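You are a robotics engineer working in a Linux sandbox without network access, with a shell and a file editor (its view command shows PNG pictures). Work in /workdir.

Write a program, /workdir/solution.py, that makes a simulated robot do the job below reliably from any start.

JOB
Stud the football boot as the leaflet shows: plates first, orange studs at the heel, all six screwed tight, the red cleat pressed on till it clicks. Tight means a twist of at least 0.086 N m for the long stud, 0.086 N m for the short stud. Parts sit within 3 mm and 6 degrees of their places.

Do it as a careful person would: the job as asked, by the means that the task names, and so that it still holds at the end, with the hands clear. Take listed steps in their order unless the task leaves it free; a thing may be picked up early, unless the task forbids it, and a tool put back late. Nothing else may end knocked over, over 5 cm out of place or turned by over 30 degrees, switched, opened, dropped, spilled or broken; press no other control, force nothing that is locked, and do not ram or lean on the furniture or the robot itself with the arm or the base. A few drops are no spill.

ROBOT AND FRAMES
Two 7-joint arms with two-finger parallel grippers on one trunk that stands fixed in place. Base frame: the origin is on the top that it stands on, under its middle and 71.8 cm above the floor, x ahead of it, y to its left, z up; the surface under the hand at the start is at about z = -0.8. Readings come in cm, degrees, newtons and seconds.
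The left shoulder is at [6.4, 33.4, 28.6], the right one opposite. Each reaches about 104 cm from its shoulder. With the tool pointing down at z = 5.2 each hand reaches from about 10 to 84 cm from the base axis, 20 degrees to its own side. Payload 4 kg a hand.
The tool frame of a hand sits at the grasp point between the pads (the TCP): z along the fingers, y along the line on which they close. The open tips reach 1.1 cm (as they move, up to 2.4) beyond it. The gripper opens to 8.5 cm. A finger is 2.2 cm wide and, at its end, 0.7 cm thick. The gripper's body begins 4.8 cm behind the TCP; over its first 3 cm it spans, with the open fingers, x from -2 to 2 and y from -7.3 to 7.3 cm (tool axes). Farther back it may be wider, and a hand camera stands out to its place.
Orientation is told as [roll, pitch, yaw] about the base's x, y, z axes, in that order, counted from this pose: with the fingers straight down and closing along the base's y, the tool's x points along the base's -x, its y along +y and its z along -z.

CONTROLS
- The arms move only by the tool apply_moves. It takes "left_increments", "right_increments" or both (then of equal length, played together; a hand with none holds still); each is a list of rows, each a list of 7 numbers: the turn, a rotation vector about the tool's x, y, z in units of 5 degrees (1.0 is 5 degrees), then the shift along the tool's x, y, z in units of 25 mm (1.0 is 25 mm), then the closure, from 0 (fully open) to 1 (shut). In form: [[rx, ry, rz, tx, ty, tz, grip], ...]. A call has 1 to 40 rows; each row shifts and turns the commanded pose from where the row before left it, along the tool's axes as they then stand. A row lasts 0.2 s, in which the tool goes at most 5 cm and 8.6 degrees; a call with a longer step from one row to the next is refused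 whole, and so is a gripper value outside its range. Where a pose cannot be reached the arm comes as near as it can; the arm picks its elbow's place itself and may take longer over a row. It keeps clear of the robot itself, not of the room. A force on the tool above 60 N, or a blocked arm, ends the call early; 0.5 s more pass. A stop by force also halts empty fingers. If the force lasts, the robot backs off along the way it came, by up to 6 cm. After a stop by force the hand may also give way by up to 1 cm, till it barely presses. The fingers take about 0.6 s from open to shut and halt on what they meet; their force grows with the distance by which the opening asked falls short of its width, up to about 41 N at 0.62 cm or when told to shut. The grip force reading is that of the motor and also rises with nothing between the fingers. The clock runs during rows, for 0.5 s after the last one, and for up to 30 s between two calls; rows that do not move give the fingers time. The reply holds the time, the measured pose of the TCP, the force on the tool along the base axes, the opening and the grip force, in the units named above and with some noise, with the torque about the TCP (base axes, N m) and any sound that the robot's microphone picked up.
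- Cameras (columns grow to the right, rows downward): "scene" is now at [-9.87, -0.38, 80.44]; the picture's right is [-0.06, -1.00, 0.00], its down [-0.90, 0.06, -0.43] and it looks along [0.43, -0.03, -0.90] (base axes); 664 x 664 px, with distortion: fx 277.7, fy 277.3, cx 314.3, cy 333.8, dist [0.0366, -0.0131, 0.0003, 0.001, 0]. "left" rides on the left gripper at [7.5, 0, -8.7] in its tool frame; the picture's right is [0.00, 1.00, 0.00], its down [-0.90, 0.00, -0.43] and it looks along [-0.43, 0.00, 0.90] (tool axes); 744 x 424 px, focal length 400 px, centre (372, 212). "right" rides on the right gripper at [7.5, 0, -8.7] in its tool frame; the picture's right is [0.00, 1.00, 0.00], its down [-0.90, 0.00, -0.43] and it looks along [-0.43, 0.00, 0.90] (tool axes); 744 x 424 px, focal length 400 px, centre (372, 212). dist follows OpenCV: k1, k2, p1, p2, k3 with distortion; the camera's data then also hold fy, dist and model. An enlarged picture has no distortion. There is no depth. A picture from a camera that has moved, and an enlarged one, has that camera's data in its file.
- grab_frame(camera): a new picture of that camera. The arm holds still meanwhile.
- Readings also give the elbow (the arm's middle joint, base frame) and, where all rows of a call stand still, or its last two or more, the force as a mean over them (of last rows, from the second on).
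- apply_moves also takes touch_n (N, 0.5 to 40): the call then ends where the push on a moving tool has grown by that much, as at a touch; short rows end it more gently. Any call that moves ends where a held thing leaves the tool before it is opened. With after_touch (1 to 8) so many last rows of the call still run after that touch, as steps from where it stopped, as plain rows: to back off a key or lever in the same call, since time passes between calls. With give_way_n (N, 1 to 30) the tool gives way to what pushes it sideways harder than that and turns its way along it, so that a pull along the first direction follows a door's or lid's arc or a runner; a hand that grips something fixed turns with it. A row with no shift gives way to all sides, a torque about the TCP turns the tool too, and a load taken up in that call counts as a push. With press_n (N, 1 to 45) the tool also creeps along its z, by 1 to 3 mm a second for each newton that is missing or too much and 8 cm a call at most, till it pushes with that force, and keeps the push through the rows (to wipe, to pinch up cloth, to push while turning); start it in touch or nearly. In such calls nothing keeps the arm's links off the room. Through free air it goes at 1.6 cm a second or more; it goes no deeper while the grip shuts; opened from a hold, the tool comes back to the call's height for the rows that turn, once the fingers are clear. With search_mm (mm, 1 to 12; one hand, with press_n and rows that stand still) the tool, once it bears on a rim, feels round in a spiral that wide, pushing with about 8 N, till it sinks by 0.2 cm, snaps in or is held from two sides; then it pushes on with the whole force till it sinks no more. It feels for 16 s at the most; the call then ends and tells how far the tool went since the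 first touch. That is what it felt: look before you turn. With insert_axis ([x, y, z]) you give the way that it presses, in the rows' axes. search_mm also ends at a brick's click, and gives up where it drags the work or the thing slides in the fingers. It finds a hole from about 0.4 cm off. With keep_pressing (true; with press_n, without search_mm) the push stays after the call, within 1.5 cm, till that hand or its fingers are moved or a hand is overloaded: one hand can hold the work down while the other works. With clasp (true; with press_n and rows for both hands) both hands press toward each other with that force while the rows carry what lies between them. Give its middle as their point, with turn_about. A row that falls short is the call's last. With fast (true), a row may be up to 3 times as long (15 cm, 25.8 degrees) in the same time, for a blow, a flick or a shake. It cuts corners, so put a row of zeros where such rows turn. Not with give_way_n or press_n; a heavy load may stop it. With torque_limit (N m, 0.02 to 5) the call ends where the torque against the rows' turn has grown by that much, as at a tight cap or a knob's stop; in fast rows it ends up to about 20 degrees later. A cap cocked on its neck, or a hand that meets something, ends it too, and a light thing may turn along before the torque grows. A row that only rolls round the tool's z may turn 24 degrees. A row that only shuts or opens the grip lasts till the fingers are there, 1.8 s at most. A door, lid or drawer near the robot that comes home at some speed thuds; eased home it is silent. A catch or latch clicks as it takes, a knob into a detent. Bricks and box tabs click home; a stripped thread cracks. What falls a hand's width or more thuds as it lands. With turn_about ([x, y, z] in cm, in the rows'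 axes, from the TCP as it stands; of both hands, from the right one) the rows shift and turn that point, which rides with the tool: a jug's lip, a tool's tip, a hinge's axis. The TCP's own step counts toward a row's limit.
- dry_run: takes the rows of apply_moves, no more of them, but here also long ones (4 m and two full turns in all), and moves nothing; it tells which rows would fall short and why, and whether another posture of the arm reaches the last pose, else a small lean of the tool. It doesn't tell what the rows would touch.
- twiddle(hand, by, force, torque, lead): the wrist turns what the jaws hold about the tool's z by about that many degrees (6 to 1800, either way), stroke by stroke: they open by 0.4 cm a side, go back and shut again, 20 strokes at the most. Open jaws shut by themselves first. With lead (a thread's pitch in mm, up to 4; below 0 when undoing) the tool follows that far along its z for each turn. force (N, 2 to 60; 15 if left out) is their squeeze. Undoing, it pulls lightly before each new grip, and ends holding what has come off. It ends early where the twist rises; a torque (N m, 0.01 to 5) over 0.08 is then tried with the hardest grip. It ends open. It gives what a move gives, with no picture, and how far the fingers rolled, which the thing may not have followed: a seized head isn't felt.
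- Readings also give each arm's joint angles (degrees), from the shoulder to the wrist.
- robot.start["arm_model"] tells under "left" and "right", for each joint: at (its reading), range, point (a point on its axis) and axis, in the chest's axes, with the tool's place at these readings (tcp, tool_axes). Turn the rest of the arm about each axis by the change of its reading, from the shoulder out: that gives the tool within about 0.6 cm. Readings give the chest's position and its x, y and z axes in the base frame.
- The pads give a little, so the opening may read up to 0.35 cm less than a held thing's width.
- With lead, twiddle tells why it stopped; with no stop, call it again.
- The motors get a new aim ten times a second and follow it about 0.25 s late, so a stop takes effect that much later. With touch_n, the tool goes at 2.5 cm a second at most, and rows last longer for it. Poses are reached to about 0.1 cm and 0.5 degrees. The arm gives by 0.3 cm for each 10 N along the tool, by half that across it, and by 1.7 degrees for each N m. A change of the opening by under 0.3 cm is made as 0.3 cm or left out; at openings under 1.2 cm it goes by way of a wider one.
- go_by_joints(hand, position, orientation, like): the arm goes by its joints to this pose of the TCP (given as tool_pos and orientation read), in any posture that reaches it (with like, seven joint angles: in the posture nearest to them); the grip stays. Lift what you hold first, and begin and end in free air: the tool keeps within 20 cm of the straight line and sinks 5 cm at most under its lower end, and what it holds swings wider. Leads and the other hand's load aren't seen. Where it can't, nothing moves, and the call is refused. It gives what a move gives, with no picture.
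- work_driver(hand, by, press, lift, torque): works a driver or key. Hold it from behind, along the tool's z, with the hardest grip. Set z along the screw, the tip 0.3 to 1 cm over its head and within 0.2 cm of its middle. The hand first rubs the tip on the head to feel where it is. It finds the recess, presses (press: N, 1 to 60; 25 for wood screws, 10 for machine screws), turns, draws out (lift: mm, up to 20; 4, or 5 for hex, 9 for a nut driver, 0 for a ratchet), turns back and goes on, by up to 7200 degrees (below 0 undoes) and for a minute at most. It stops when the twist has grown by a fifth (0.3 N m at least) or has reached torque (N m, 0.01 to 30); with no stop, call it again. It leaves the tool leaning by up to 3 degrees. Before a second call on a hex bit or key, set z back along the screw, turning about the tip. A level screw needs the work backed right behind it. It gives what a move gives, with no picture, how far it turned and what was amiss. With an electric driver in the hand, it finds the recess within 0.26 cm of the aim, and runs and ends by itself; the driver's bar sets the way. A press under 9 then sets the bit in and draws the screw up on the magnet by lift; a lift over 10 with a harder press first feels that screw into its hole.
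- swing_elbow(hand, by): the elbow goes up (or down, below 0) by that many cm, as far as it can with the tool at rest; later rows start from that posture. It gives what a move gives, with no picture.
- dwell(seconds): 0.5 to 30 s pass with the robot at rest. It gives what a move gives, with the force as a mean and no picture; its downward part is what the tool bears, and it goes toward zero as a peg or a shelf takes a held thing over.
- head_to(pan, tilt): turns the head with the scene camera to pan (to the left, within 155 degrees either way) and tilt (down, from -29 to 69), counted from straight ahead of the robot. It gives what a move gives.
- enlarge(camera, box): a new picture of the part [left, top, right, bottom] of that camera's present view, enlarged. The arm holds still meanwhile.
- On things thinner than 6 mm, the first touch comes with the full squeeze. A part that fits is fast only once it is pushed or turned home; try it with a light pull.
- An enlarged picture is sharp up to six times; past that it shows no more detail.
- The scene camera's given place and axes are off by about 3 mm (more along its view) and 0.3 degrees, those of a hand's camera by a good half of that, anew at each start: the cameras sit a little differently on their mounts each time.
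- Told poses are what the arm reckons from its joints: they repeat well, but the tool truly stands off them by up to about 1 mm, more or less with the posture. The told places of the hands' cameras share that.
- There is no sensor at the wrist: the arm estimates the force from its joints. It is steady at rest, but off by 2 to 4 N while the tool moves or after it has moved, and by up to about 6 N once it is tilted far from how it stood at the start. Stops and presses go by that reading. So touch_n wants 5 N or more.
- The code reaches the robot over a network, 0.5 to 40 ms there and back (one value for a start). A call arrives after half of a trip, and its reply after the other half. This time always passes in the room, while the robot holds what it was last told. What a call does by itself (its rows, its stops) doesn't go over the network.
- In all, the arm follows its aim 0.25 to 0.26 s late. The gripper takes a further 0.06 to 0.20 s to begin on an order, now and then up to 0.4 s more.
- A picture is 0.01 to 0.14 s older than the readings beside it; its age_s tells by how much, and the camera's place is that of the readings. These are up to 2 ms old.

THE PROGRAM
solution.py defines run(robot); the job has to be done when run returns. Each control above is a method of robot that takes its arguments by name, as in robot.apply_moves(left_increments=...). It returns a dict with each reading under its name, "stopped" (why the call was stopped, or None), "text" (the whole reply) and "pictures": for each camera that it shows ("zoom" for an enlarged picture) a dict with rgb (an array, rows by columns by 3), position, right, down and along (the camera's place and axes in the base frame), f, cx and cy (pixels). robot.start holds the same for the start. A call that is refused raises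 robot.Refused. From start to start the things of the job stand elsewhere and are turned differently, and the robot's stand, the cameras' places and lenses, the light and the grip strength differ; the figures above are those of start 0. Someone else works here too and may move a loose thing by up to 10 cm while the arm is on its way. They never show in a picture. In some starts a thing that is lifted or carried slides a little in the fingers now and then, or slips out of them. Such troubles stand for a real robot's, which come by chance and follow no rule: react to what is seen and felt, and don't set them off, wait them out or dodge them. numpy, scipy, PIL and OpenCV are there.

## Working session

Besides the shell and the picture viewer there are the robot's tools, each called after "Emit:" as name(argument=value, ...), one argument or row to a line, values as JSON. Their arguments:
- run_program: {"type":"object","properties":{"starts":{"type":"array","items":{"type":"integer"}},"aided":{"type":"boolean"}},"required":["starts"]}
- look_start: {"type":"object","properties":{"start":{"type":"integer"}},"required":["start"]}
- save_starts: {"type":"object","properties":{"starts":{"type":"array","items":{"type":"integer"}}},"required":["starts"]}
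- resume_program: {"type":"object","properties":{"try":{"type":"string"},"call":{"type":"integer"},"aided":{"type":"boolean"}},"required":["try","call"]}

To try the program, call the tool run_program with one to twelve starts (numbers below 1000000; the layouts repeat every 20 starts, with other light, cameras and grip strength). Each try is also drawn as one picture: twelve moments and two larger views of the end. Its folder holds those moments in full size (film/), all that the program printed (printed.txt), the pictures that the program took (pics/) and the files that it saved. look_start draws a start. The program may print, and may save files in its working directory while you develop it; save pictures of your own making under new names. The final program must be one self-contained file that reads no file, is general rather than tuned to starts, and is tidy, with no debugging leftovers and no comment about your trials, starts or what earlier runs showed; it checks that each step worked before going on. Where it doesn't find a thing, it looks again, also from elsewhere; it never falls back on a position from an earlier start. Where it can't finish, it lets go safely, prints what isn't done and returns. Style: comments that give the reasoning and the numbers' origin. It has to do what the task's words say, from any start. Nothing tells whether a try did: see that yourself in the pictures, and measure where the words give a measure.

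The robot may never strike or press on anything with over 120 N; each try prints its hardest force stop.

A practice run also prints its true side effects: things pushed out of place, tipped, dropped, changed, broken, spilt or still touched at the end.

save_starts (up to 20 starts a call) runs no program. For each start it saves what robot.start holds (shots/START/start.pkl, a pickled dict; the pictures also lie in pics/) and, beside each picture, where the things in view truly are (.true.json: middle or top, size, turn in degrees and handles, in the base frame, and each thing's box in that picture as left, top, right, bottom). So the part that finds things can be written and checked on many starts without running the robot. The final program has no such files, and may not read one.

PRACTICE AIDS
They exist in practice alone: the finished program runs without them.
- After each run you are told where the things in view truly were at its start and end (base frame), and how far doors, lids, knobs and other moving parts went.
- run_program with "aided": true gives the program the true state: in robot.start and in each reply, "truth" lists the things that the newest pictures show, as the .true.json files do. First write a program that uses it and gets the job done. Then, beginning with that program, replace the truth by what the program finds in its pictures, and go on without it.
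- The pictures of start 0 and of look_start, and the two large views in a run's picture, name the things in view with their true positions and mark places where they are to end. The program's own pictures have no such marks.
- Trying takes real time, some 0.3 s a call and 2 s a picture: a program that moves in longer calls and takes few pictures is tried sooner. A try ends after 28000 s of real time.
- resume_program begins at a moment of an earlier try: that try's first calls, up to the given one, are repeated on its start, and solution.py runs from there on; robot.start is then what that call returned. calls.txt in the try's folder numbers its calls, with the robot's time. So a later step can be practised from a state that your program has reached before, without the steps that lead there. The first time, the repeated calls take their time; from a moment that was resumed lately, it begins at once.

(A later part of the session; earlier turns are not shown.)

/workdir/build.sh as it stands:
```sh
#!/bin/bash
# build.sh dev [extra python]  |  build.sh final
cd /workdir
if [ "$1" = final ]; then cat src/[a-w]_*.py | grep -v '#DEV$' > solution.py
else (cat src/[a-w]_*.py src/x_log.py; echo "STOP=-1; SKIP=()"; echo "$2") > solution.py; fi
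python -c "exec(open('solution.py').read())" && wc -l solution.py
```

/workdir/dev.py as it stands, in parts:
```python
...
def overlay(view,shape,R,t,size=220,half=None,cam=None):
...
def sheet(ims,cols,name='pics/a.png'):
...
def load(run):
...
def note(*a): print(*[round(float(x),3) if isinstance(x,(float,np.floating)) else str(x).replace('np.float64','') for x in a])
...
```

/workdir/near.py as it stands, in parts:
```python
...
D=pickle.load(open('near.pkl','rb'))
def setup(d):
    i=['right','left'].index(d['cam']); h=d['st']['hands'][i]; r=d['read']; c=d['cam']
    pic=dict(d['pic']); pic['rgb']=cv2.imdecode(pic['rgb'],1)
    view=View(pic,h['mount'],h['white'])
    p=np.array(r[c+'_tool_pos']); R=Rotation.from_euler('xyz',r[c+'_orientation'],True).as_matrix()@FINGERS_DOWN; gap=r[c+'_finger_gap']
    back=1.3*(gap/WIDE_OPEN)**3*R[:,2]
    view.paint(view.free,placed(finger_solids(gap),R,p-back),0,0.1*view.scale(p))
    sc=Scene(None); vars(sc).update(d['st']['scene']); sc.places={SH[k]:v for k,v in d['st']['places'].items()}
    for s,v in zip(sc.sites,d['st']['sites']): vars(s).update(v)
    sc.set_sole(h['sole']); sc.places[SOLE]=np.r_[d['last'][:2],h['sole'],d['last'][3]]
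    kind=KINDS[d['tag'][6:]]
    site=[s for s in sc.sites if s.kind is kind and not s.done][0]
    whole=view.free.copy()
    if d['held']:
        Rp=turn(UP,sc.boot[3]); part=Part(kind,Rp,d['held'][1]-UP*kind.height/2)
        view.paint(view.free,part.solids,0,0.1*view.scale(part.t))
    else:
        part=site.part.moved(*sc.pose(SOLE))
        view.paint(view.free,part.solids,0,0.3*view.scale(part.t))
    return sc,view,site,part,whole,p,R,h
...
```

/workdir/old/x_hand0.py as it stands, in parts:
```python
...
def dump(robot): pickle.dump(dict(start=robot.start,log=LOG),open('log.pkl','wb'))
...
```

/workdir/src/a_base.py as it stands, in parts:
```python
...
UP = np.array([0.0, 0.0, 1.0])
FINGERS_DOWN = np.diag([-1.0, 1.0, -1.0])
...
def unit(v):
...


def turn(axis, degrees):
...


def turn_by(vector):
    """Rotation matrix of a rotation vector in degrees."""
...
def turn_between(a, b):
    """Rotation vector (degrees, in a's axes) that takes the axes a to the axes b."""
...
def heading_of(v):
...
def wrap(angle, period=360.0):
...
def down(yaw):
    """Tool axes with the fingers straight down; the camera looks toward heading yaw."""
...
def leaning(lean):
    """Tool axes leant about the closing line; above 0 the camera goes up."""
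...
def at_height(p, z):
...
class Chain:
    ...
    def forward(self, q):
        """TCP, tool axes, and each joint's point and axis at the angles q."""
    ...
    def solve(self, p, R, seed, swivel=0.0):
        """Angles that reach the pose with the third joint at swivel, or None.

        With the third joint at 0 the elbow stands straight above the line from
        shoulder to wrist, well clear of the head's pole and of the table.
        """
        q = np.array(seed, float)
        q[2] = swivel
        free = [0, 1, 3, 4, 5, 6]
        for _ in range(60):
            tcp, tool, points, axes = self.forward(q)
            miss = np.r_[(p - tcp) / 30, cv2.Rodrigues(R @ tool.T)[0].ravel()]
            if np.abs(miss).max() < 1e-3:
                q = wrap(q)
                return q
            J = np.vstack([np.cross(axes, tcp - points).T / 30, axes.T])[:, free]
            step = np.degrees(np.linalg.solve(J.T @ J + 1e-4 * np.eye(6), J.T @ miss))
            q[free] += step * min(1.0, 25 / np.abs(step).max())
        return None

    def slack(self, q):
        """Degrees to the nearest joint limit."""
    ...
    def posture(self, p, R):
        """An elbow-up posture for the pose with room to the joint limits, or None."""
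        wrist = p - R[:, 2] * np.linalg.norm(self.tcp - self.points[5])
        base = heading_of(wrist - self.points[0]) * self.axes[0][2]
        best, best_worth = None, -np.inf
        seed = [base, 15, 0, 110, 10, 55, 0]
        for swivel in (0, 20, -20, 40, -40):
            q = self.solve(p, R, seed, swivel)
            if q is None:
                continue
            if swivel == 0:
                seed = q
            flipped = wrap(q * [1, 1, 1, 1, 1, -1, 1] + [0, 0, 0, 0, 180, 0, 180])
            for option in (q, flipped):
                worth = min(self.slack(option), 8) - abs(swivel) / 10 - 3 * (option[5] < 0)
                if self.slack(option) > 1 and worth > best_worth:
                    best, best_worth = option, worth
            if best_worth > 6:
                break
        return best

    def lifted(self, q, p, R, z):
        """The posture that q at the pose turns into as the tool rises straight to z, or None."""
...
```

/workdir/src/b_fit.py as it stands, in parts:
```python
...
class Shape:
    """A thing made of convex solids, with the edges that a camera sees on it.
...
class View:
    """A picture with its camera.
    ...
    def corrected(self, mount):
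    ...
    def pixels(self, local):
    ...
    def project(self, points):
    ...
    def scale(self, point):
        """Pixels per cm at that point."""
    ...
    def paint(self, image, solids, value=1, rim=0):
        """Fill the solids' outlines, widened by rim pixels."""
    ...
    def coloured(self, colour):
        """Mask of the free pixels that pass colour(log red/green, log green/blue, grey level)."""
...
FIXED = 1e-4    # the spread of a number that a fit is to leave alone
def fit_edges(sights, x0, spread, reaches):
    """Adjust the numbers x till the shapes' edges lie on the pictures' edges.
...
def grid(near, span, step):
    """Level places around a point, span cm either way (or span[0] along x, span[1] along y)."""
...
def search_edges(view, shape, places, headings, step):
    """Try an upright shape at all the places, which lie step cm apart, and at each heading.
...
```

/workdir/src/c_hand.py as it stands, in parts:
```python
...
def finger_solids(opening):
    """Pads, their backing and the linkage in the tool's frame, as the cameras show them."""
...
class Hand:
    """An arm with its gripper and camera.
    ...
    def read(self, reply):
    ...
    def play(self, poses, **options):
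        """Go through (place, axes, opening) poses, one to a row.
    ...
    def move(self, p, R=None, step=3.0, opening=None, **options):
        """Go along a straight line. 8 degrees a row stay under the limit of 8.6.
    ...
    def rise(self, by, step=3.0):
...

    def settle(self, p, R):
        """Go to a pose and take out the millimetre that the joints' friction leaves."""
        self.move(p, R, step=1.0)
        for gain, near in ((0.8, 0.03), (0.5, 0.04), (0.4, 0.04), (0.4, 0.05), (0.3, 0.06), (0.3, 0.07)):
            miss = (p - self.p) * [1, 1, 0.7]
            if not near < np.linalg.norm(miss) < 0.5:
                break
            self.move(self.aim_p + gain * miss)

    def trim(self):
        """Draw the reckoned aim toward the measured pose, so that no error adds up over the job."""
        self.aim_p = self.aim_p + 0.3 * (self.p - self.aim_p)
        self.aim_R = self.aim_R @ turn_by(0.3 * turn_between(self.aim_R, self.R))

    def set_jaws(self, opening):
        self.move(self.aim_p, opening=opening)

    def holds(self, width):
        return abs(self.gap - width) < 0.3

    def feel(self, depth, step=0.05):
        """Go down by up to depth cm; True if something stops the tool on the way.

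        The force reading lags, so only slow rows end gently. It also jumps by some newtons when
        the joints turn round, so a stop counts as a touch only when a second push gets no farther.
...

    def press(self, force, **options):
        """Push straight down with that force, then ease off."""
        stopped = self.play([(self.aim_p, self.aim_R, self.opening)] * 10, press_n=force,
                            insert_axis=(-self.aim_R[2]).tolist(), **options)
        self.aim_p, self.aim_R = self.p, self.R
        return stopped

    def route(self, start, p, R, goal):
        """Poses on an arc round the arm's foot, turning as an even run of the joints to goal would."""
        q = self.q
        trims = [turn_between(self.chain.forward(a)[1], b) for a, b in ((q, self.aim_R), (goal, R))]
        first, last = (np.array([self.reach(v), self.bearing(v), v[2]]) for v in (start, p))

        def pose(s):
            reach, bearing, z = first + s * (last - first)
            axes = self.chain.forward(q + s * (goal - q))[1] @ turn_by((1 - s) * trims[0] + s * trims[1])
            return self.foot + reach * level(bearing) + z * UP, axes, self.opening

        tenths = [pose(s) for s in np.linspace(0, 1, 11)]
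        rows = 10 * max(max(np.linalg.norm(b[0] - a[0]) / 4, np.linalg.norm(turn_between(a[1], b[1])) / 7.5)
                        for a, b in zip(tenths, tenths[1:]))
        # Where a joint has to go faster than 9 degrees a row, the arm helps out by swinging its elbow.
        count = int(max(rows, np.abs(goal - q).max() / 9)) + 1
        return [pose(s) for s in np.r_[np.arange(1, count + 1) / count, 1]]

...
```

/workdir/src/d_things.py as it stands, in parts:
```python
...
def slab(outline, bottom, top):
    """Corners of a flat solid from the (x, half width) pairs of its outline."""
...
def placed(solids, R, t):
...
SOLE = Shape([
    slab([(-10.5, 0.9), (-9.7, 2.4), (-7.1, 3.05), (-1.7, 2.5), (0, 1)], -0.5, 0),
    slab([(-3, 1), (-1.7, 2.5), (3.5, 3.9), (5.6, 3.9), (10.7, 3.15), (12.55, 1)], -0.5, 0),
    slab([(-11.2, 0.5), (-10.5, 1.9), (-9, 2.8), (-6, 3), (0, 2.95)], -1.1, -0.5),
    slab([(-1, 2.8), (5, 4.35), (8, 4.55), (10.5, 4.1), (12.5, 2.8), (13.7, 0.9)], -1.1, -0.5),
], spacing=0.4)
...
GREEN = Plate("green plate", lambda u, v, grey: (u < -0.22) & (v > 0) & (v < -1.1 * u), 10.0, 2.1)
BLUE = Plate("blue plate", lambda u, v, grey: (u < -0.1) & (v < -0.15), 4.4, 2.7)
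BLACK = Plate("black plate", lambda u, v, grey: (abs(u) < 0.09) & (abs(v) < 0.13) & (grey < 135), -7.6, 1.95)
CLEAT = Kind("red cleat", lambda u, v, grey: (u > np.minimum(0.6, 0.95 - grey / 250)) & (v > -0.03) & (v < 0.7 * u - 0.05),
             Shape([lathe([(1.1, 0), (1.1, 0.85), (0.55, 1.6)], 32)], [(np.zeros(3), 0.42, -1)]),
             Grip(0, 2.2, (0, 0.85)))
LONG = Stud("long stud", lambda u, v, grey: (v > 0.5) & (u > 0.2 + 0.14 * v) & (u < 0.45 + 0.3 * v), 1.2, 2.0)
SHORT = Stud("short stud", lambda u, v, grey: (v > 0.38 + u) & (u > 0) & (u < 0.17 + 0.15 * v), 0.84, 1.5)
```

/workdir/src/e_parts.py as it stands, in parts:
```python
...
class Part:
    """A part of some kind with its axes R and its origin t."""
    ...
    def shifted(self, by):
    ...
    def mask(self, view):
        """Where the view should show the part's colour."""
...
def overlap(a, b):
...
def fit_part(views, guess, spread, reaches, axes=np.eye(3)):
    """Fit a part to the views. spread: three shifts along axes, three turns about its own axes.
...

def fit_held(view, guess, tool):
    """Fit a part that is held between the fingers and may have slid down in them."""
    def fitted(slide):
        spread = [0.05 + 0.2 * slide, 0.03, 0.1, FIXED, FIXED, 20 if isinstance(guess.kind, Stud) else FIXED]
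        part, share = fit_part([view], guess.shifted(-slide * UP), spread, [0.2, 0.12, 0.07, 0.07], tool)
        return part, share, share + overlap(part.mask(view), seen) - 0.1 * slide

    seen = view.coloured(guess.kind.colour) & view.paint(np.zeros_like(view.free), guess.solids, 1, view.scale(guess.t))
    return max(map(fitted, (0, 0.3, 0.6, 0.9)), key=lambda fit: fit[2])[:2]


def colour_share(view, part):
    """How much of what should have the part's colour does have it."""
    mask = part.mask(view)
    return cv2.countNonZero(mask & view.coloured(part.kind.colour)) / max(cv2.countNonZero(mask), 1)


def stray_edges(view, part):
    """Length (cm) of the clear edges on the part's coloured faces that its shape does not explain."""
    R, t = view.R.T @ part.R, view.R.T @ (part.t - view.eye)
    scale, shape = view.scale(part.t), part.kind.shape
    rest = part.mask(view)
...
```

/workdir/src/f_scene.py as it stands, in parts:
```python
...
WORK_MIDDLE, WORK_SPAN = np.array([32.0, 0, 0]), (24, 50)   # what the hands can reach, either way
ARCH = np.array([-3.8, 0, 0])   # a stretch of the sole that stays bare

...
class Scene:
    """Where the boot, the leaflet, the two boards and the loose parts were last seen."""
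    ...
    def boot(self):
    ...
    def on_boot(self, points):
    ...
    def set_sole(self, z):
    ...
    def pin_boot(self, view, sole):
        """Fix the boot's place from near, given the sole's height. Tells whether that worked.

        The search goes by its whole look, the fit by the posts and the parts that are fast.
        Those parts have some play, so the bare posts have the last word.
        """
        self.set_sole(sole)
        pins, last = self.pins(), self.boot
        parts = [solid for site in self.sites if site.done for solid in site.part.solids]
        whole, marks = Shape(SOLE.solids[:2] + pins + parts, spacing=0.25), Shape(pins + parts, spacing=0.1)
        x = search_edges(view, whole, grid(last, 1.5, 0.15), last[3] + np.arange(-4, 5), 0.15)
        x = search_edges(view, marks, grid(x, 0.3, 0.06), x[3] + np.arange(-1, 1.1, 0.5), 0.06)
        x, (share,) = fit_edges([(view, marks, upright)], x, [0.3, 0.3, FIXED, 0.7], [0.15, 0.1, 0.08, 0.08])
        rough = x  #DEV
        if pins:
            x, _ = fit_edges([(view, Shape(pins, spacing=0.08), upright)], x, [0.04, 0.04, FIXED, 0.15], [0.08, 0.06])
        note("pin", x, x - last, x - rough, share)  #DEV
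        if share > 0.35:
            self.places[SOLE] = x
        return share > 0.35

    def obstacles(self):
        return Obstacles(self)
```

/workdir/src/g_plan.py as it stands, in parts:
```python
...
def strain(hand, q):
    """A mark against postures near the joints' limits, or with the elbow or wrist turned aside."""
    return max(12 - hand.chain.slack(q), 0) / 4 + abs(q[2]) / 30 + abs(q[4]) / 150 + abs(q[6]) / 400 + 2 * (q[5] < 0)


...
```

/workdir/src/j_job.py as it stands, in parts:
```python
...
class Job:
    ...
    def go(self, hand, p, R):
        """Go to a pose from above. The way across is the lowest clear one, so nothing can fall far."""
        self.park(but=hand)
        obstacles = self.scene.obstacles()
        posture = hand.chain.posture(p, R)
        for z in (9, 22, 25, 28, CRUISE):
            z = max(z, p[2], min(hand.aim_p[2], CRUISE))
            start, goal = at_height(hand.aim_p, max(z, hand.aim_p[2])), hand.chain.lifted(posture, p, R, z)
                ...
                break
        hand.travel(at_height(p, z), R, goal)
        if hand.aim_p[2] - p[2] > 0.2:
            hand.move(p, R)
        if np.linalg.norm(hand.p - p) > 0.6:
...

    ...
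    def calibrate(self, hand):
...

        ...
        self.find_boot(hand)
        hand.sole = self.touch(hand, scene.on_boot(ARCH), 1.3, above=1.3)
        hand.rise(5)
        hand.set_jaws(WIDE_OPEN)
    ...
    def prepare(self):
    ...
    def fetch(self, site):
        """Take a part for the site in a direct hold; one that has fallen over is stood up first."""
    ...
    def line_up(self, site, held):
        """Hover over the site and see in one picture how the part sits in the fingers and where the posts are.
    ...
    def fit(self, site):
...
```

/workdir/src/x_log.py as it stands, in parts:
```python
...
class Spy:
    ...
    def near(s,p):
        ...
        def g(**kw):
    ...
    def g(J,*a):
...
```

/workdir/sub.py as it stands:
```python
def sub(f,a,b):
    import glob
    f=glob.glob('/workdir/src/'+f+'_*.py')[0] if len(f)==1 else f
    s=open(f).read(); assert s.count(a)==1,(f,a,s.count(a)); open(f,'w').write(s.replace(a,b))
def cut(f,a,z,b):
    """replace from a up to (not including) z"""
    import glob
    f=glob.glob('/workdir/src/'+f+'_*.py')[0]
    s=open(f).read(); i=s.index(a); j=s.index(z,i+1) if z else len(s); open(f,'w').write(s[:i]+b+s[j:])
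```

```bash
cd /workdir && cp -r src old/src_019 && cat > e6.py <<'EOF'
from sub import *
# --- postures without the wrist flipped
cut('a','''            flipped = wrap(''','''            if best_worth > 6''','''            worth = min(self.slack(q), 8) - abs(swivel) / 10
            if self.slack(q) > 1 and q[5] > 8 and worth > best_worth:
                best, best_worth = q, worth
''')
sub('a','''        """An elbow-up posture for the pose with room to the joint limits, or None."""''',
'''        """An elbow-up posture for the pose with room to the joint limits, or None.

        The wrist always bends the same way, so that rows lead from any such posture to any other.
        """''')
sub('a','''                q = wrap(q)
                return q
''','''                return wrap(q if q[5] > 0 else q * [1, 1, 1, 1, 1, -1, 1] + [0, 0, 0, 0, 180, 0, 180])
''')
sub('g',' + abs(q[6]) / 400 + 2 * (q[5] < 0)',' + abs(q[6]) / 400')
# --- route
cut('c','''        """Poses on an arc round''','''        tenths =''','''        """The poses that an even run of the joints to goal would pass, but without its sag."""
        ends = [(place - tcp, turn_between(tool, axes)) for place, axes, (tcp, tool, _, _)
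                in ((start, self.aim_R, self.chain.forward(self.q)), (p, R, self.chain.forward(goal)))]

        def pose(s):
            tcp, tool, _, _ = self.chain.forward(self.q + s * (goal - self.q))
            shift, turning = np.average(ends, 0, (1 - s, s))
            return at_height(tcp + shift, start[2] + s * (p[2] - start[2])), tool @ turn_by(turning), self.opening

''')
# --- settle, trim
cut('c','''    def settle(''','''    def set_jaws''','''    def settle(self, p, R):
        """Come down to a pose exactly.

        The joints' friction leaves a miss of a millimetre or so, which depends on the way that the
        tool last went. So it is taken out step by step while the tool keeps going down.
        """
        offset = np.zeros(3)
        for height in (1.1, 0.8, 0.55, 0.35, 0.2, 0.08, 0, 0, 0):
            self.move(p + height * UP + offset, R, step=1.0)
            miss = p + height * UP - self.p
            if height < 0.1 and np.linalg.norm(miss[:2]) < 0.035:
                break
            offset += (0.8 if height > 1 else 0.5) * np.clip(miss, -0.5, 0.5)

    def trim(self):
        """Draw the reckoned aim toward the measured pose, so that no error adds up over the job.

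        Up to 0.25 cm and 0.7 degrees may be mere friction, and count for less.
        """
        miss, askew = self.p - self.aim_p, turn_between(self.aim_R, self.R)
        self.aim_p = self.aim_p + miss * (0.3 if np.linalg.norm(miss) < 0.25 else 1)
        self.aim_R = self.aim_R @ turn_by(askew * (0.3 if np.linalg.norm(askew) < 0.7 else 1))

''')
cut('c','''    def press(''','''    def route''','''    def is_caught(self):
        """Whether the held part resists a gentle push along the closing line, as it does on a post."""
        here, R = self.aim_p, self.aim_R
        caught = self.move(here + 0.6 * R[:, 1], step=0.05, touch_n=6)
        note("caught", bool(caught), (self.p - here) @ R, self.force @ R)  #DEV
        self.move(here, R)
        return bool(caught)

    def press(self, force):
        """Push straight down with that force, then ease off."""
        self.play([(self.aim_p, self.aim_R, self.opening)] * 10, press_n=force, insert_axis=(-self.aim_R[2]).tolist())
        self.aim_p, self.aim_R = self.p, self.R

''')
sub('j','''        if hand.aim_p[2] - p[2] > 0.2:
            hand.move''','''        if np.linalg.norm(hand.aim_p - p) > 0.2:
            hand.move''')
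# --- the sole
cut('d','''    slab([(-10.5, 0.9)''','''    slab([(-11.2, 0.5)''','''    slab([(-10.54, 1.19), (-9.84, 2.48), (-9.4, 2.73), (-7.3, 3.07), (-1.72, 2.48), (0, 1)], -0.05, 0),
    slab([(-3, 1), (-1.72, 2.48), (3.13, 3.88), (6.15, 3.86), (11.1, 3.06), (12.72, 1.27)], -0.05, 0),
''')
sub('f','''ARCH = np.array([-3.8, 0, 0])   # a stretch of the sole that stays bare''',
'''ARCH = np.array([-3.8, 0, -0.13])   # a bare stretch of the sole; it feels that much lower than the plates' seats''')
sub('j','above=1.3)\n','above=1.3) - ARCH[2]\n')
EOF
python e6.py && cat > t24.py <<'EOF'
exec(open('dev.py').read())
s=pickle.load(open('shots/5/start.pkl','rb'))
class Rb: start=s
h=Hand(Rb,'right'); c=h.chain
rng=np.random.default_rng(0)
def rp(lean):
    while 1:
        p=np.array([rng.uniform(18,50),rng.uniform(-40,5),2.5]); R=turn(UP,rng.uniform(0,360))@leaning(lean); q=c.posture(p,R)
        if q is not None and c.lifted(q,p,R,33) is not None: return p,R,q
for la,lb,z in ((-30,60,9),(-30,60,22),(60,0,33),(0,0,22),(0,0,33),(-20,20,22)):
    out=[]
    for _ in range(25):
        (p,R,q),(p2,R2,q2)=rp(la),rp(lb)
        q=c.lifted(q,p,R,z); g=c.lifted(q2,p2,R2,z); h.q=q; h.aim_R=R
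        P=h.route(at_height(p,z),at_height(p2,z),R2,g); m=99; w=99; qq=q
        for i,(a,b,_) in enumerate(P):
            qq=c.solve(a,b,qq,q[2]+(g[2]-q[2])*min((i+1)/(len(P)-1),1))
            if qq is None: m=-99; break
            m=min(m,c.slack(qq)); w=min(w,qq[5])
        pts=np.array([a for a,_,_ in P]); d=unit(p2-p); dev=np.abs(np.cross(pts-at_height(p,z),d)[:,2]).max()
        out.append((m,w,dev,len(P)))
    out=np.array(out); print(la,lb,z,'slack',np.sort(out[:,0])[:3],'q6',out[:,1].min().round(),'dev',np.percentile(out[:,2],[50,100]).round(),'rows',out[:,3].max())
EOF
python t24.py
```

```text
-30 60 9 slack [ 9.406 10.096 12.786] q6 29.0 dev [ 3. 17.] rows 38.0
-30 60 22 slack [10.56  12.003 16.813] q6 34.0 dev [3. 9.] rows 30.0
60 0 33 slack [3.696 4.586 5.404] q6 68.0 dev [2. 5.] rows 45.0
0 0 22 slack [12.584 13.113 14.608] q6 56.0 dev [1. 6.] rows 45.0
0 0 33 slack [ 8.171 10.457 11.499] q6 78.0 dev [2. 7.] rows 41.0
-20 20 22 slack [3.016 7.89  8.343] q6 39.0 dev [ 1. 10.] rows 41.0
```

```bash
cd /workdir && cat > t25.py <<'EOF'
exec(open('near.py').read())
note=lambda *a:None
CAL={(c['run'],c['cam']):c['x'] for c in pickle.load(open('cal.pkl','rb'))}
def var(sc,view):
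    pins,last=sc.pins(),sc.boot
    parts=[solid for site in sc.sites if site.done for solid in site.part.solids]
    whole=Shape(SOLE.solids[:2]+pins+parts,spacing=0.15)
    x=search_edges(view,whole,grid(last,1.5,0.15),last[3]+np.arange(-4,5),0.15)
    x,(share,)=fit_edges([(view,whole,upright)],x,[0.3,0.3,FIXED,1],[0.2,0.15,0.1,0.08])
    y,s2=x,[np.nan]
    if pins: y,s2=fit_edges([(view,Shape(pins,spacing=0.08),upright)],x,[0.04,0.04,FIXED,0.1],[0.08,0.06])
    return x,share,y,s2[0]
res=[]
for d in D:
    k=int(d['run'][9:])
    if k==3 and d['n']>720: continue
    sc,view,site,part,whole,p,R,h=setup(d)
    sc.set_sole(h['sole']+float(sys.argv[1]))
    x,s,y,s2=var(sc,view)
    b=[t for t in d['truth'] if t['name']=='football boot']
    at=lambda x:turn(UP,x[3])@site.at+x[:3]
    res.append((k,d['n'],d['tag'],d['cam'][0],x,s,y,s2,d['got'],b and b[0],CAL[k,d['cam']],at(y)-at(x),at(y)-at(d['got']),R))
pickle.dump(res,open('res%s.pkl'%sys.argv[1],'wb'))
EOF
(python t25.py 0 & python t25.py 0.13; wait); cat > t26.py <<'EOF'
import pickle,sys,numpy as np
np.set_printoptions(precision=2,suppress=True)
for f in sys.argv[1:]:
    res=pickle.load(open('res%s.pkl'%f,'rb'))
    A=np.array([(r[5],r[7],*(r[11]@r[13])[:2],*(r[12]*[1,1,0]@r[13])[:2]) for r in res])
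    print(f,'share,pinshare,pins-whole(tool xy),new-old(tool xy)');print(np.nanpercentile(A,[2,16,50,84,98],axis=0))
for k,n,tag,c,x,s,y,s2,got,b,cal,d1,d2,R in res:
    e=(y[3]-b['yaw']+180)%360-180 if b else 0
    if s<0.5 or abs(e)>0.9 or np.abs(d1).max()>0.08: print(k,n,tag[:12],c,'share %.2f %.2f'%(s,s2),'yawerr %.1f old %.1f'%(e,(got[3]-b['yaw']+180)%360-180),d1[:2],d2[:2])
EOF
python t26.py 0 0.13
```

```text
Traceback (most recent call last):
  File "/workdir/t25.py", line 17, in <module>
    sc,view,site,part,whole,p,R,h=setup(d)
                                  ~~~~~^^^
  File "<string>", line 16, in setup
IndexError: list index out of range
Traceback (most recent call last):
  File "/workdir/t25.py", line 17, in <module>
    sc,view,site,part,whole,p,R,h=setup(d)
                                  ~~~~~^^^
  File "<string>", line 16, in setup
IndexError: list index out of range
Traceback (most recent call last):
  File "/workdir/t26.py", line 4, in <module>
    res=pickle.load(open('res%s.pkl'%f,'rb'))
                    ~~~~^^^^^^^^^^^^^^^^^^^^
FileNotFoundError: [Errno 2] No such file or directory: 'res0.pkl'
```

```bash
cd /workdir && python - <<'EOF'
from sub import *
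sub('near.py',"site=[s for s in sc.sites if s.kind is kind and not s.done][0]","site=min([s for s in sc.sites if s.kind is kind],key=lambda s:np.linalg.norm(view.project(sc.on_boot(s.at))-[372,212]))")
EOF
(python t25.py 0 & python t25.py 0.13; wait); python t26.py 0 0.13
```

```text
0 share,pinshare,pins-whole(tool xy),new-old(tool xy)
[[ 0.42  0.19 -0.06 -0.05 -0.12 -0.07]
 [ 0.58  0.64 -0.04 -0.02 -0.02 -0.01]
 [ 0.76  0.81 -0.02  0.    0.   -0.  ]
 [ 0.85  0.88  0.    0.02  0.02  0.01]
 [ 0.93  0.92  0.04  0.04  0.14  0.06]]
0.13 share,pinshare,pins-whole(tool xy),new-old(tool xy)
[[ 0.48  0.17 -0.06 -0.06 -0.07 -0.09]
 [ 0.62  0.57 -0.03 -0.03  0.03 -0.05]
 [ 0.74  0.71 -0.01 -0.    0.07 -0.01]
 [ 0.81  0.83  0.01  0.02  0.1   0.02]
 [ 0.89  0.88  0.04  0.04  0.2   0.09]]
1 1155 hover short  r share 0.37 0.13 yawerr -1.7 old 2.5 [ 0.04 -0.  ] [-0.34 -0.3 ]
1 1161 hover short  r share 0.23 0.00 yawerr -0.8 old -0.7 [ 0. -0.] [0.25 0.02]
1 1167 hover short  r share 0.54 0.41 yawerr -2.5 old -0.5 [ 0.02 -0.01] [-0.09 -0.01]
3 678 hover short  r share 0.27 0.13 yawerr -9.8 old -10.9 [-0.05 -0.01] [-0.1   0.06]
3 708 hover short  r share 0.77 0.39 yawerr -1.3 old -2.5 [0.04 0.01] [-0.01  0.11]
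3 710 hover short  r share 0.66 0.63 yawerr -1.4 old -2.6 [ 0.02 -0.05] [-0.09  0.  ]
3 718 hover short  r share 0.60 0.60 yawerr -1.7 old -1.9 [0.02 0.04] [-0.01  0.06]
18 112 hover blue p l share 0.61 0.59 yawerr 1.8 old 1.9 [-0.01  0.03] [-0.11  0.03]
18 147 hover black  l share 0.74 0.63 yawerr 1.0 old 0.6 [0.01 0.01] [ 0.09 -0.  ]
18 594 check short  r share 0.48 0.18 yawerr -0.0 old 0.8 [-0.01 -0.01] [0.   0.06]
18 699 check short  r share 0.50 0.15 yawerr -0.1 old 0.8 [-0.    0.03] [0.01 0.07]
18 835 check short  r share 0.48 0.57 yawerr -0.2 old -0.7 [-0.03 -0.01] [ 0.11 -0.01]
18 864 hover short  r share 0.45 0.58 yawerr -0.1 old -1.1 [ 0.03 -0.  ] [ 0.31 -0.02]
18 1487 hover short  r share 0.61 0.79 yawerr 0.9 old -0.6 [-0.   -0.07] [ 0.27 -0.13]
19 1418 hover short  r share 0.76 0.72 yawerr 1.2 old 0.5 [-0.01 -0.01] [ 0.26 -0.07]
```

```bash
cd /workdir && cat > t27.py <<'EOF'
exec(open('near.py').read())
note=lambda *a:None
C=pickle.load(open('cal.pkl','rb'))
def mk(l,c,mount=np.zeros(6)):
    view=View(dict(l['pic'],rgb=cv2.imdecode(l['pic']['rgb'],1)),mount); r=l['read']
    p=np.array(r[c+'_tool_pos']); R=Rotation.from_euler('xyz',r[c+'_orientation'],True).as_matrix()@FINGERS_DOWN; gap=r[c+'_finger_gap']
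    view.paint(view.free,placed(finger_solids(gap),R,p-1.3*R[:,2]),0,0.1*view.scale(p)); return view
pins=Shape(Scene(None).pins(),spacing=0.08); top=Shape(SOLE.solids[:2],spacing=0.15); whole=Shape(top.solids+pins.solids,spacing=0.12)
def locate(x, view):
    R, eye = view.corrected(x[4:])
    return R.T @ turn(UP, x[3]), R.T @ (x[:3] - eye)
if __name__=='__main__':
  out={}
  for c in C:
    views=[mk(l,c['cam']) for l in c['ls']]
    marks=np.array([pin.mean(0) for pin in pins.solids]); seen=[]; boot=c['x'][:4]+[0,0,0.13,0]
    for view in views:
        x=search_edges(view,whole,grid(boot,1.5,0.15),boot[3]+np.arange(-4,5),0.15)
        x,(share,)=fit_edges([(view,whole,upright)],x,[0.3,0.3,0.3,1],[0.2,0.15,0.1,0.08])
        seen.append(view.project(marks@turn(UP,x[3]).T+x[:3]))
    told,spread=np.r_[boot,np.zeros(6)],np.array([1,1,FIXED,3]+[0.2]*6)
    def misses(x):
        out=[view.pixels(placed([marks],*locate(x,view))[0])-pixels for view,pixels in zip(views,seen)]
        return np.r_[np.ravel(out),(x-told)/spread]
    x0=least_squares(misses,told).x
    x1,s1=fit_edges([(v,whole,locate) for v in views],x0,spread,[0.1,0.07,0.06,0.06])
    x2,s2=fit_edges([(v,pins,locate) for v in views],x0,spread,[0.1,0.07,0.06,0.06])
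    np.set_printoptions(precision=2)
    print(c['run'],c['cam'][0],c['x'][4:],x1[4:],x2[4:],s1.min().round(2),s2)
    out[c['run'],c['cam']]=x1,x2
  pickle.dump(out,open('cal2.pkl','wb'))
EOF
python t27.py
```

```text
0 r [-0.05 -0.22  0.12 -0.04  0.04  0.05] [-0.06 -0.12  0.03  0.02  0.04  0.37] [-0.05 -0.16  0.01 -0.04  0.03  0.2 ] 0.74 [0.77 0.8  0.74 0.84]
0 l [-0.14 -0.    0.1  -0.25 -0.04 -0.02] [-0.18  0.07 -0.01 -0.24  0.03  0.16] [-0.14  0.06 -0.02 -0.25 -0.03 -0.04] 0.66 [0.74 0.71 0.79 0.78]
1 r [-0.14 -0.03  0.1  -0.15 -0.   -0.05] [-0.12  0.05 -0.01 -0.12 -0.02 -0.1 ] [-0.13  0.03 -0.02 -0.16 -0.   -0.  ] 0.74 [0.76 0.76 0.73 0.84]
1 l [-0.09  0.18  0.19  0.23 -0.17  0.11] [-0.14  0.27  0.07  0.28 -0.1   0.31] [-0.09  0.23  0.07  0.22 -0.17  0.05] 0.67 [0.71 0.77 0.83 0.83]
3 r [ 0.1  -0.17  0.26 -0.16 -0.01  0.07] [ 0.09 -0.06  0.16 -0.09  0.01 -0.02] [ 0.1  -0.11  0.15 -0.16 -0.01  0.04] 0.79 [0.85 0.86 0.79 0.89]
3 l [-0.12 -0.   -0.15 -0.08 -0.05 -0.08] [-0.13  0.1  -0.25 -0.04 -0.01  0.04] [-0.11  0.05 -0.27 -0.08 -0.05 -0.08] 0.68 [0.76 0.78 0.81 0.79]
5 r [ 0.1  -0.19  0.19  0.11 -0.15  0.18] [ 0.1  -0.09  0.1   0.18 -0.14  0.29] [ 0.1  -0.13  0.09  0.12 -0.14  0.23] 0.76 [0.78 0.87 0.79 0.87]
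5 l [ 0.04  0.08 -0.03 -0.26 -0.14  0.09] [ 0.03  0.16 -0.12 -0.23 -0.15  0.32] [ 0.04  0.13 -0.15 -0.27 -0.14  0.08] 0.7 [0.7  0.82 0.81 0.79]
11 r [ 0.19 -0.16  0.2  -0.15  0.02  0.05] [ 0.19 -0.07  0.09 -0.1   0.03  0.13] [ 0.19 -0.1   0.09 -0.15  0.02  0.07] 0.75 [0.81 0.85 0.76 0.86]
11 l [ 0.03  0.06 -0.19  0.03  0.03 -0.03] [ 0.03  0.16 -0.28  0.05  0.01  0.17] [ 0.03  0.12 -0.31  0.03  0.02 -0.04] 0.66 [0.73 0.77 0.8  0.79]
14 r [ 0.07 -0.02  0.29 -0.12 -0.16  0.19] [ 0.09  0.08  0.21 -0.06 -0.17  0.15] [ 0.07  0.04  0.17 -0.13 -0.16  0.09] 0.69 [0.74 0.69 0.7  0.79]
14 l [ 0.06  0.17  0.26 -0.04 -0.25  0.15] [ 0.03  0.26  0.17  0.   -0.2   0.38] [ 0.06  0.22  0.15 -0.04 -0.25  0.13] 0.68 [0.7  0.78 0.76 0.76]
18 r [-0.08 -0.02  0.08  0.35  0.02 -0.18] [-0.1  -0.16  0.31  0.1   0.07  0.22] [-0.09 -0.21  0.26  0.03  0.07  0.05] 0.72 [0.78 0.81 0.71 0.85]
18 l [-0.05  0.06  0.16  0.04  0.14 -0.12] [-0.05  0.18  0.13  0.11  0.13  0.19] [-0.06  0.11  0.05  0.02  0.17 -0.1 ] 0.64 [0.61 0.65 0.76 0.7 ]
19 r [-0.05  0.12  0.1  -0.06 -0.05 -0.06] [-0.05  0.21 -0.   -0.02 -0.05 -0.  ] [-0.05  0.17 -0.02 -0.06 -0.06 -0.02] 0.78 [0.85 0.83 0.79 0.87]
19 l [-0.24  0.23 -0.11 -0.04  0.03  0.03] [-0.27  0.31 -0.19 -0.02  0.06  0.34] [-0.24  0.28 -0.23 -0.04  0.03  0.05] 0.65 [0.69 0.72 0.8  0.78]
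```

```bash
cd /workdir && cat > e7.py <<'EOF'
from sub import *
cut('f','''        The search goes by its whole look''','''    def obstacles''','''        The fitted parts have some play and the sole's edge is rounded, so the bare posts have the last word.
        A view from near shows little of the boot's length; a heading that agrees with the last is averaged with it.
        """
        self.set_sole(sole)
        pins, last = self.pins(), self.boot
        parts = [solid for site in self.sites if site.done for solid in site.part.solids]
        whole = Shape(SOLE.solids[:2] + pins + parts, spacing=0.15)
        x = search_edges(view, whole, grid(last, 1.5, 0.15), last[3] + np.arange(-4, 5), 0.15)
        x, (share,) = fit_edges([(view, whole, upright)], x, [0.3, 0.3, FIXED, 1], [0.2, 0.15, 0.1, 0.08])
        rough = x  #DEV
        if pins:
            x, _ = fit_edges([(view, Shape(pins, spacing=0.08), upright)], x, [0.04, 0.04, FIXED, 0.1], [0.08, 0.06])
        note("pin", x, x - last, x - rough, share)  #DEV
        if share > 0.4:
            self.places[SOLE] = x
        return share > 0.4

''')
sub('f','''        A view from near shows little of the boot's length; a heading that agrees with the last is averaged with it.\n''','')
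sub('near.py',"    pic=dict(d['pic'])","    h=dict(h,mount=CAL2[int(d['run'][9:]),c][1][4:],sole=h['sole']+0.13)\n    pic=dict(d['pic'])")
sub('near.py',"def setup","CAL2=pickle.load(open('cal2.pkl','rb'))\ndef setup")
sub('near.py',"d['held'][1]-UP*kind.height/2)","d['held'][1]-UP*(kind.height/2-0.13))")
EOF
python e7.py; cat > t28.py <<'EOF'
exec(open('near.py').read())
note=lambda *a:None
np.set_printoptions(precision=2)
NAME={GREEN:'green',BLUE:'blue',BLACK:'black',CLEAT:'centre',LONG:'long',SHORT:'short'}
def truth(d,kind,p):
    T=[t for t in d['truth'] if t['name'].startswith(NAME[kind])]
    return T and min(T,key=lambda t:np.linalg.norm(t['centre']-p))
rows=[];ims=[]
for d,e in zip(D,D[1:]):
    if not d['held'] or e['held'] or d['run']!=e['run']: continue
    sc,view,site,part,whole,p,R,h=setup(d); kind=part.kind
    sc.pin_boot(view,h['sole']); view.free=whole
    guess=part.shifted(-R@d['held'][0]); L=turn(UP,heading_of(R[:,0]))
    if isinstance(kind,Plate): guess=Part(kind,turn(UP,heading_of(R[:,0])+round(wrap(sc.boot[3]-heading_of(R[:,0]))/90)*90),guess.t)
    got,share=fit_part([view],guess,[0.08,0.03,0.01,FIXED,FIXED,20 if site.plate else FIXED],[0.2,0.12,0.07,0.07],L)
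    a,b=truth(d,kind,got.middle),truth(e,kind,sc.on_boot(site.at))
    if not b or np.linalg.norm((b['centre']-sc.on_boot(site.at))[:2])>0.4: continue
    e1=(got.middle-a['centre'])@L; e0=(guess.middle-a['centre'])@L; e2=(sc.on_boot(site.at)-b['centre'])@L
    rows.append((kind.name,*((got.t-guess.t)@L)[:2],*e1,*e2[:2],*(e1-e2)[:2],*(e0-e2)[:2],share))
    if site.plate and len(ims)<24: ims.append(overlay(view,kind.shape,got.R,got.t,size=240))
print('fit-guess xy | fit err xyz | post err xy | total xy | total with guess xy | share')
for k in NAME:
    A=np.array([r[1:] for r in rows if r[0]==k.name]); print(k.name,len(A)); print(np.median(A,0)); print(A.std(0))
sheet(ims,6)
EOF
python t28.py
```

```text
fit-guess xy | fit err xyz | post err xy | total xy | total with guess xy | share
green plate 7
[ 0.01  0.01 -0.04  0.02  0.13 -0.13  0.04  0.1  -0.02  0.09 -0.05  0.82]
[0.04 0.02 0.08 0.02 0.05 0.12 0.06 0.08 0.06 0.08 0.08 0.06]
blue plate 8
[-0.01 -0.   -0.03  0.02  0.12 -0.04 -0.01  0.02  0.03  0.02  0.03  0.92]
[0.03 0.02 0.04 0.06 0.06 0.06 0.07 0.05 0.06 0.04 0.05 0.06]
black plate 7
[ 0.01  0.01 -0.02 -0.01  0.09 -0.01 -0.04 -0.01 -0.01 -0.03 -0.02  0.8 ]
[0.02 0.03 0.04 0.04 0.04 0.08 0.04 0.09 0.03 0.1  0.05 0.05]
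red cleat 7
[-0.03 -0.01 -0.02 -0.    0.06  0.03 -0.02 -0.    0.02  0.02  0.01  0.76]
[0.09 0.01 0.1  0.03 0.13 0.04 0.04 0.12 0.06 0.05 0.05 0.04]
long stud 12
[ 0.02 -0.    0.04  0.01  0.01  0.04 -0.02  0.02  0.04 -0.02  0.03  0.84]
[0.07 0.02 0.1  0.03 0.07 0.06 0.05 0.06 0.05 0.06 0.05 0.07]
short stud 26
[-0.01 -0.01  0.01  0.03  0.04 -0.01 -0.01 -0.01  0.01  0.02  0.03  0.79]
[0.04 0.02 0.07 0.04 0.07 0.1  0.06 0.09 0.05 0.1  0.05 0.06]
```

View /workdir/pics/a.png

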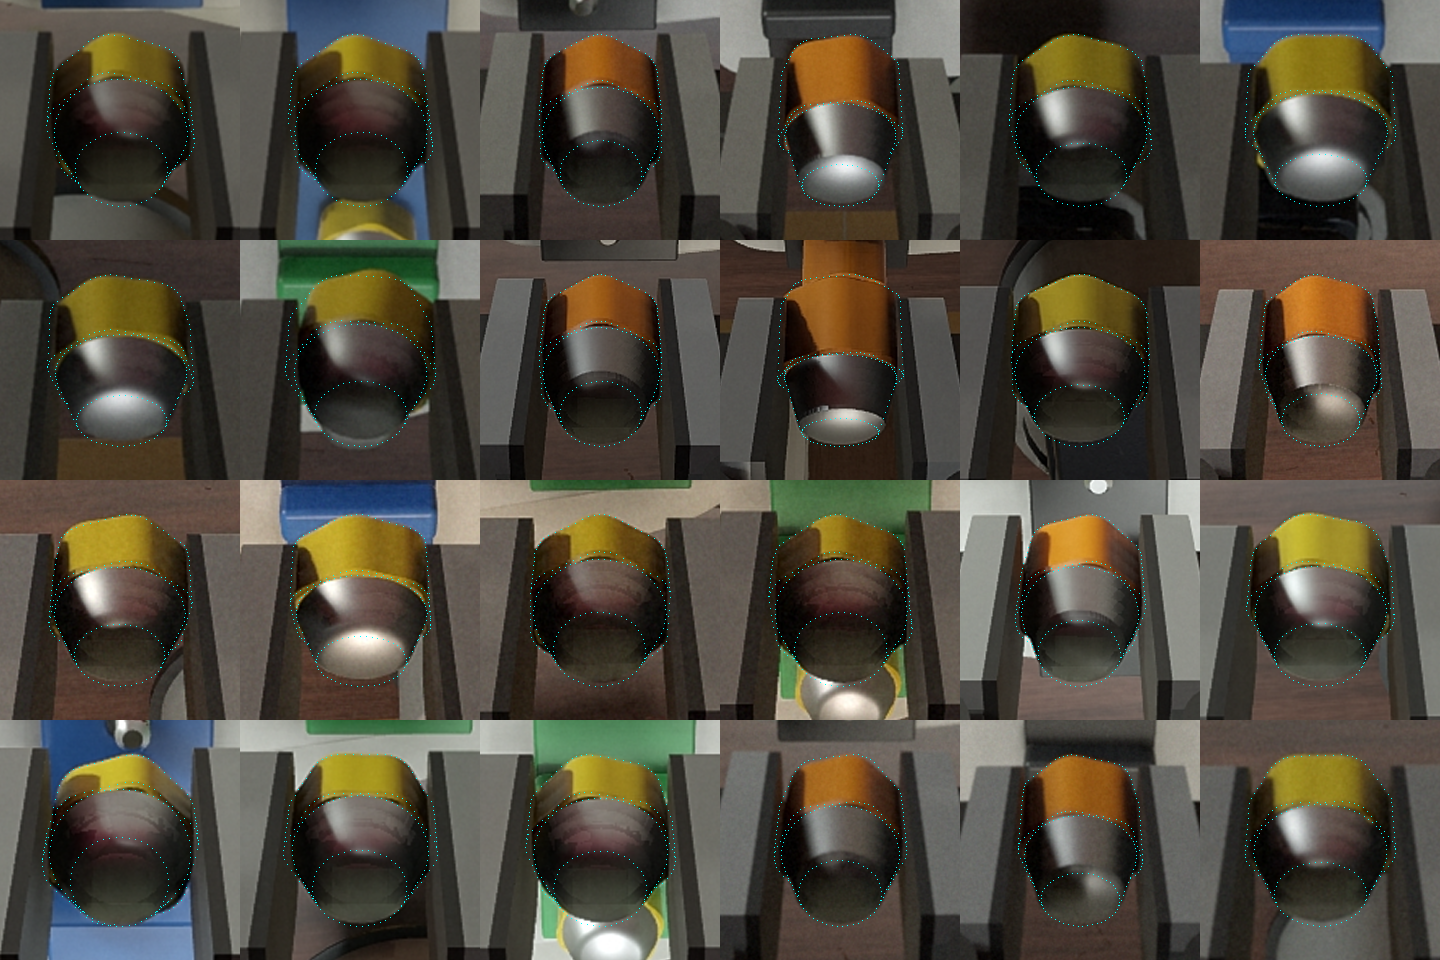

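```bash
cd /workdir && cat > e8.py <<'EOF'
from sub import *
cut('e','''def fit_held(''','''def colour_share''','''def fit_held(view, guess, tool):
    """Fit a part that is held between the fingers.

    One picture tells the direction to the part well but its distance poorly. So the part is taken
    to be at the height at which it was gripped, unless that puts it over a millimetre aside;
    then it has slid down in the fingers, or been pushed up.
    """
    axes = turn(UP, heading_of(tool[:, 0]))

    def fitted(slide):
        shifts = [0.02, 0.03, 0.2] if slide else [0.08, 0.03, 0.01]
        spread = shifts + [FIXED, FIXED, 20 if isinstance(guess.kind, Stud) else FIXED]
        part, share = fit_part([view], guess.shifted(slide * UP), spread, [0.2, 0.12, 0.07, 0.07], axes)
        doubt = (slide != 0) + ((part.t - guess.t) @ axes[:, 0] / 0.12) ** 2
        return part, share, share + 0.5 * overlap(part.mask(view), seen) - 0.15 * doubt

    seen = view.coloured(guess.kind.colour) & view.paint(np.zeros_like(view.free), guess.solids, 1, view.scale(guess.t))
    return max(map(fitted, (0, 0.3, -0.3, -0.6, -0.9)), key=lambda fit: fit[2])[:2]


''')
EOF
python e8.py; cat > st.py <<'EOF'
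import sys,pickle,base64
s=pickle.loads(pickle.load(open(sys.argv[1]+'/states.pkl','rb'))[int(sys.argv[2])])
if '019_' in sys.argv[1]:
    C=pickle.load(open('cal2.pkl','rb')); k=int(sys.argv[1].split('start')[1])
    for h,c in zip(s['hands'],('right','left')): h['mount']=C[k,c][1][4:]; h['sole']+=0.13
print("STATE=%r"%base64.b64encode(pickle.dumps(s)))
EOF
cat > t29.py <<'EOF'
exec(open('near.py').read())
note=lambda *a:None
np.set_printoptions(precision=2)
res={s:[] for s in (0,0.15,0.25,0.4,0.7,-0.3)}
for d in D[::2]:
    if not d['held']: continue
    sc,view,site,part,whole,p,R,h=setup(d); kind=part.kind; view.free=whole
    guess=part.shifted(-R@d['held'][0]); L=turn(UP,heading_of(R[:,0]))
    if isinstance(kind,Plate): guess=Part(kind,turn(UP,heading_of(R[:,0])+round(wrap(sc.boot[3]-heading_of(R[:,0]))/90)*90),guess.t)
    for s in res:
        got,share=fit_held(view,guess.shifted(s*UP),R); res[s].append((got.t-guess.t)@L)
        if s==0 and (np.abs(res[s][-1]).max()>0.1 or share<0.6): print(d['run'],d['n'],d['tag'],res[s][-1],round(share,2))
for s,A in res.items(): print(s,np.percentile(np.array(A)[:,0],[0,10,50,90,100]),np.percentile(np.array(A)[:,2],[0,10,50,90,100]))
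EOF
python t29.py; grep "STATE fit\|SITE" runs/019_start0/notes.txt | tail -12
```

```text
019_start1 111 hover blue plate [0.02 0.01 0.15] 0.93
019_start1 1155 hover short stud [-0.01  0.04 -0.19] 0.76
019_start3 666 hover short stud [-0.12 -0.03  0.  ] 0.75
019_start3 763 hover short stud [-0.02 -0.01  0.2 ] 0.79
019_start3 1281 hover short stud [ 0.    0.   -0.34] 0.83
019_start14 69 hover green plate [-0.   -0.01 -0.13] 0.82
019_start18 185 hover red cleat [-0.01  0.02 -0.16] 0.84
019_start18 401 hover long stud [-0.01 -0.05 -0.23] 0.8
019_start18 1082 hover short stud [-0.01  0.03  0.22] 0.84
0 [-0.12 -0.06 -0.01  0.04  0.09] [-0.34 -0.02 -0.    0.01  0.22]
0.15 [-0.05 -0.01  0.01  0.08  0.11] [-0.33 -0.13  0.03  0.15  0.16]
0.25 [-0.05 -0.01 -0.    0.06  0.11] [-0.34 -0.13  0.    0.25  0.25]
0.4 [-0.05 -0.02 -0.01  0.02  0.1 ] [-0.33 -0.13  0.    0.09  0.4 ]
0.7 [-0.05 -0.01 -0.    0.01  0.06] [-0.33 -0.13  0.    0.1   0.23]
-0.3 [-0.12 -0.03 -0.01  0.02  0.06] [-0.3  -0.14  0.01  0.09  0.19]
223 417s SITE black plate
223 417s STATE fit
232 433s STATE fit
241 450s STATE fit
250 467s STATE fit
259 484s SITE red cleat
259 484s STATE fit
317 578s SITE first short stud on the blue plate
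317 578s STATE fit
488 873s SITE second short stud on the blue plate
488 873s STATE fit
522 928s STATE fit
```

```bash
cd /workdir && python - <<'EOF'
from sub import *
sub('e','axes[:, 0] / 0.12)','axes[:, 0] / 0.16)')
sub('e','puts it over a millimetre aside','puts it over 1.6 mm aside')
EOF
cat > x1.py <<'EOF'
def _run(robot):
    J=Job(robot); J.prepare(); site=J.scene.sites[7]
    held=J.fetch(site); hand=J.grasp.hand
    for dx,dy in ((0.45,0),(0,0.2),(0.2,0),(-0.13,0),(0.08,0),(0,0)):
        p,R,held=J.line_up(site,held); L=turn(UP,heading_of(R[:,0]))
        p=p+L@[dx,dy,0]
        hand.settle(p+1.1*UP,R); note('TRY',dx,dy,'settled',(hand.p-p)@L)
        t=hand.feel(0.75); note('touch',t,(hand.p-p)@L,hand.force,robot.near(p-2*UP))
        c=hand.is_caught(); note((hand.p-p)@L,robot.near(p-2*UP))
        s=hand.move(hand.aim_p+0.8*UP,step=0.05,touch_n=6); note('pull',bool(s),(hand.p-p)@L,hand.force,robot.near(p-2*UP))
        if s:
            s=hand.move(hand.aim_p+0.5*UP,step=0.05,touch_n=5); note('pull',bool(s),(hand.p-p)@L,hand.force,robot.near(p-2*UP))
            if s or hand.force[2]<-6: break
        hand.rise(2,step=1.0)
EOF
./build.sh dev "$(python st.py runs/019_start0 488; cat x1.py)"
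```

```text
2006 solution.py
```

Emit:
resume_program(
  try="019_start0",
  call=488,
  aided=true,
)

```text
start 0: the program ran to its end; ended at 875 s after 1 calls; force stops 0; side effects: none; picture: runs/023_start0/film.png
truly, at the start (base frame, cm): football boot middle [24.5, 0.4, 7.2], turned -93.0 degrees; black stud plate middle [27.9, 19.7, 1.7], turned -85.0 degrees; blue stud plate middle [32.1, 28.2, 1.7], turned -85.0 degrees; green stud plate middle [22.2, 27.3, 1.7], turned -85.0 degrees; long stud middle [31.8, -38.3, 0.2], turned -147.0 degrees; long stud middle [39.3, -16.7, 1.0], turned 30.0 degrees; short stud middle [29.4, -23.5, 0.7], turned 149.0 degrees; short stud middle [38.2, -29.5, 0.7], turned -85.0 degrees; short stud middle [25.2, -18.6, 0.7], turned -85.0 degrees; short stud middle [33.1, -22.3, 0.7], turned -43.0 degrees; centre cleat middle [38.9, -25.7, 0.8], turned 40.0 degrees; football boot leaflet middle [55.2, -23.8, 12.4], turned -85.0 degrees; sticker middle [37.0, 4.0, -0.8], turned -75.0 degrees
truly, at the end (base frame, cm): football boot middle [24.4, 0.4, 7.2], turned -93.0 degrees; black stud plate middle [28.0, 19.7, 1.7], turned -85.0 degrees; blue stud plate middle [24.3, -2.8, 14.7], turned -93.0 degrees; green stud plate middle [25.9, 22.7, 0.5], turned -87.0 degrees; long stud middle [31.8, -38.3, 0.2], turned -147.0 degrees; long stud middle [39.3, -16.7, 1.0], turned 30.0 degrees; short stud middle [29.4, -23.5, 0.7], turned 149.0 degrees; short stud middle [38.2, -29.5, 0.7], turned -85.0 degrees; short stud middle [25.2, -18.6, 0.7], turned -85.0 degrees; short stud middle [21.6, -2.7, 15.3], turned -71.0 degrees; centre cleat middle [24.5, 1.6, 15.0], turned -36.0 degrees; lamp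 head middle [65.0, 46.0, 33.5], turned to 0.1 degrees (shut 0.0, open 30.0); lamp switch middle [69.8, 48.6, 40.8], turned to 60.0 degrees (shut 0.0, open 60.0); nail brush middle [36.1, 57.6, 0.9], turned -85.0 degrees; sponge middle [28.3, 56.6, 0.8]; wash bowl middle [54.5, 52.9, 3.6], turned -85.0 degrees
truly, parts that move: lamp head turns from 0 (shut) to 30 (open) degrees: 0.1 at the start, 0.1 to 0.1 on the way, 0.1 at the end; right desk drawer slides from 0 (shut) to 260 (open) mm: 0 at the start, 0 to 0 on the way, 0 at the end; left desk drawer slides from 0 (shut) to 260 (open) mm: 0 at the start, 0 to 0 on the way, 0 at the end; lamp switch turns from 0 (shut) to 60 (open) degrees: 60 at the start, 60 to 60 on the way, 60 at the end
"solution.py", line 1518, in park
    hand.park()
  File "solution.py", line 662, in park
    self.travel(place, R, self.chain.posture(place, R))
  File "solution.py", line 650, in travel
    stopped = self.play(self.route(self.aim_p, p, R, goal))
  File "solution.py", line 619, in route
    count = int(max(rows, np.abs(goal - q).max() / 9)) + 1
                                        ^
NameError: name 'q' is not defined. Did you mean: 'self.q'?

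clock 875.3 real 2 cpu 1
```

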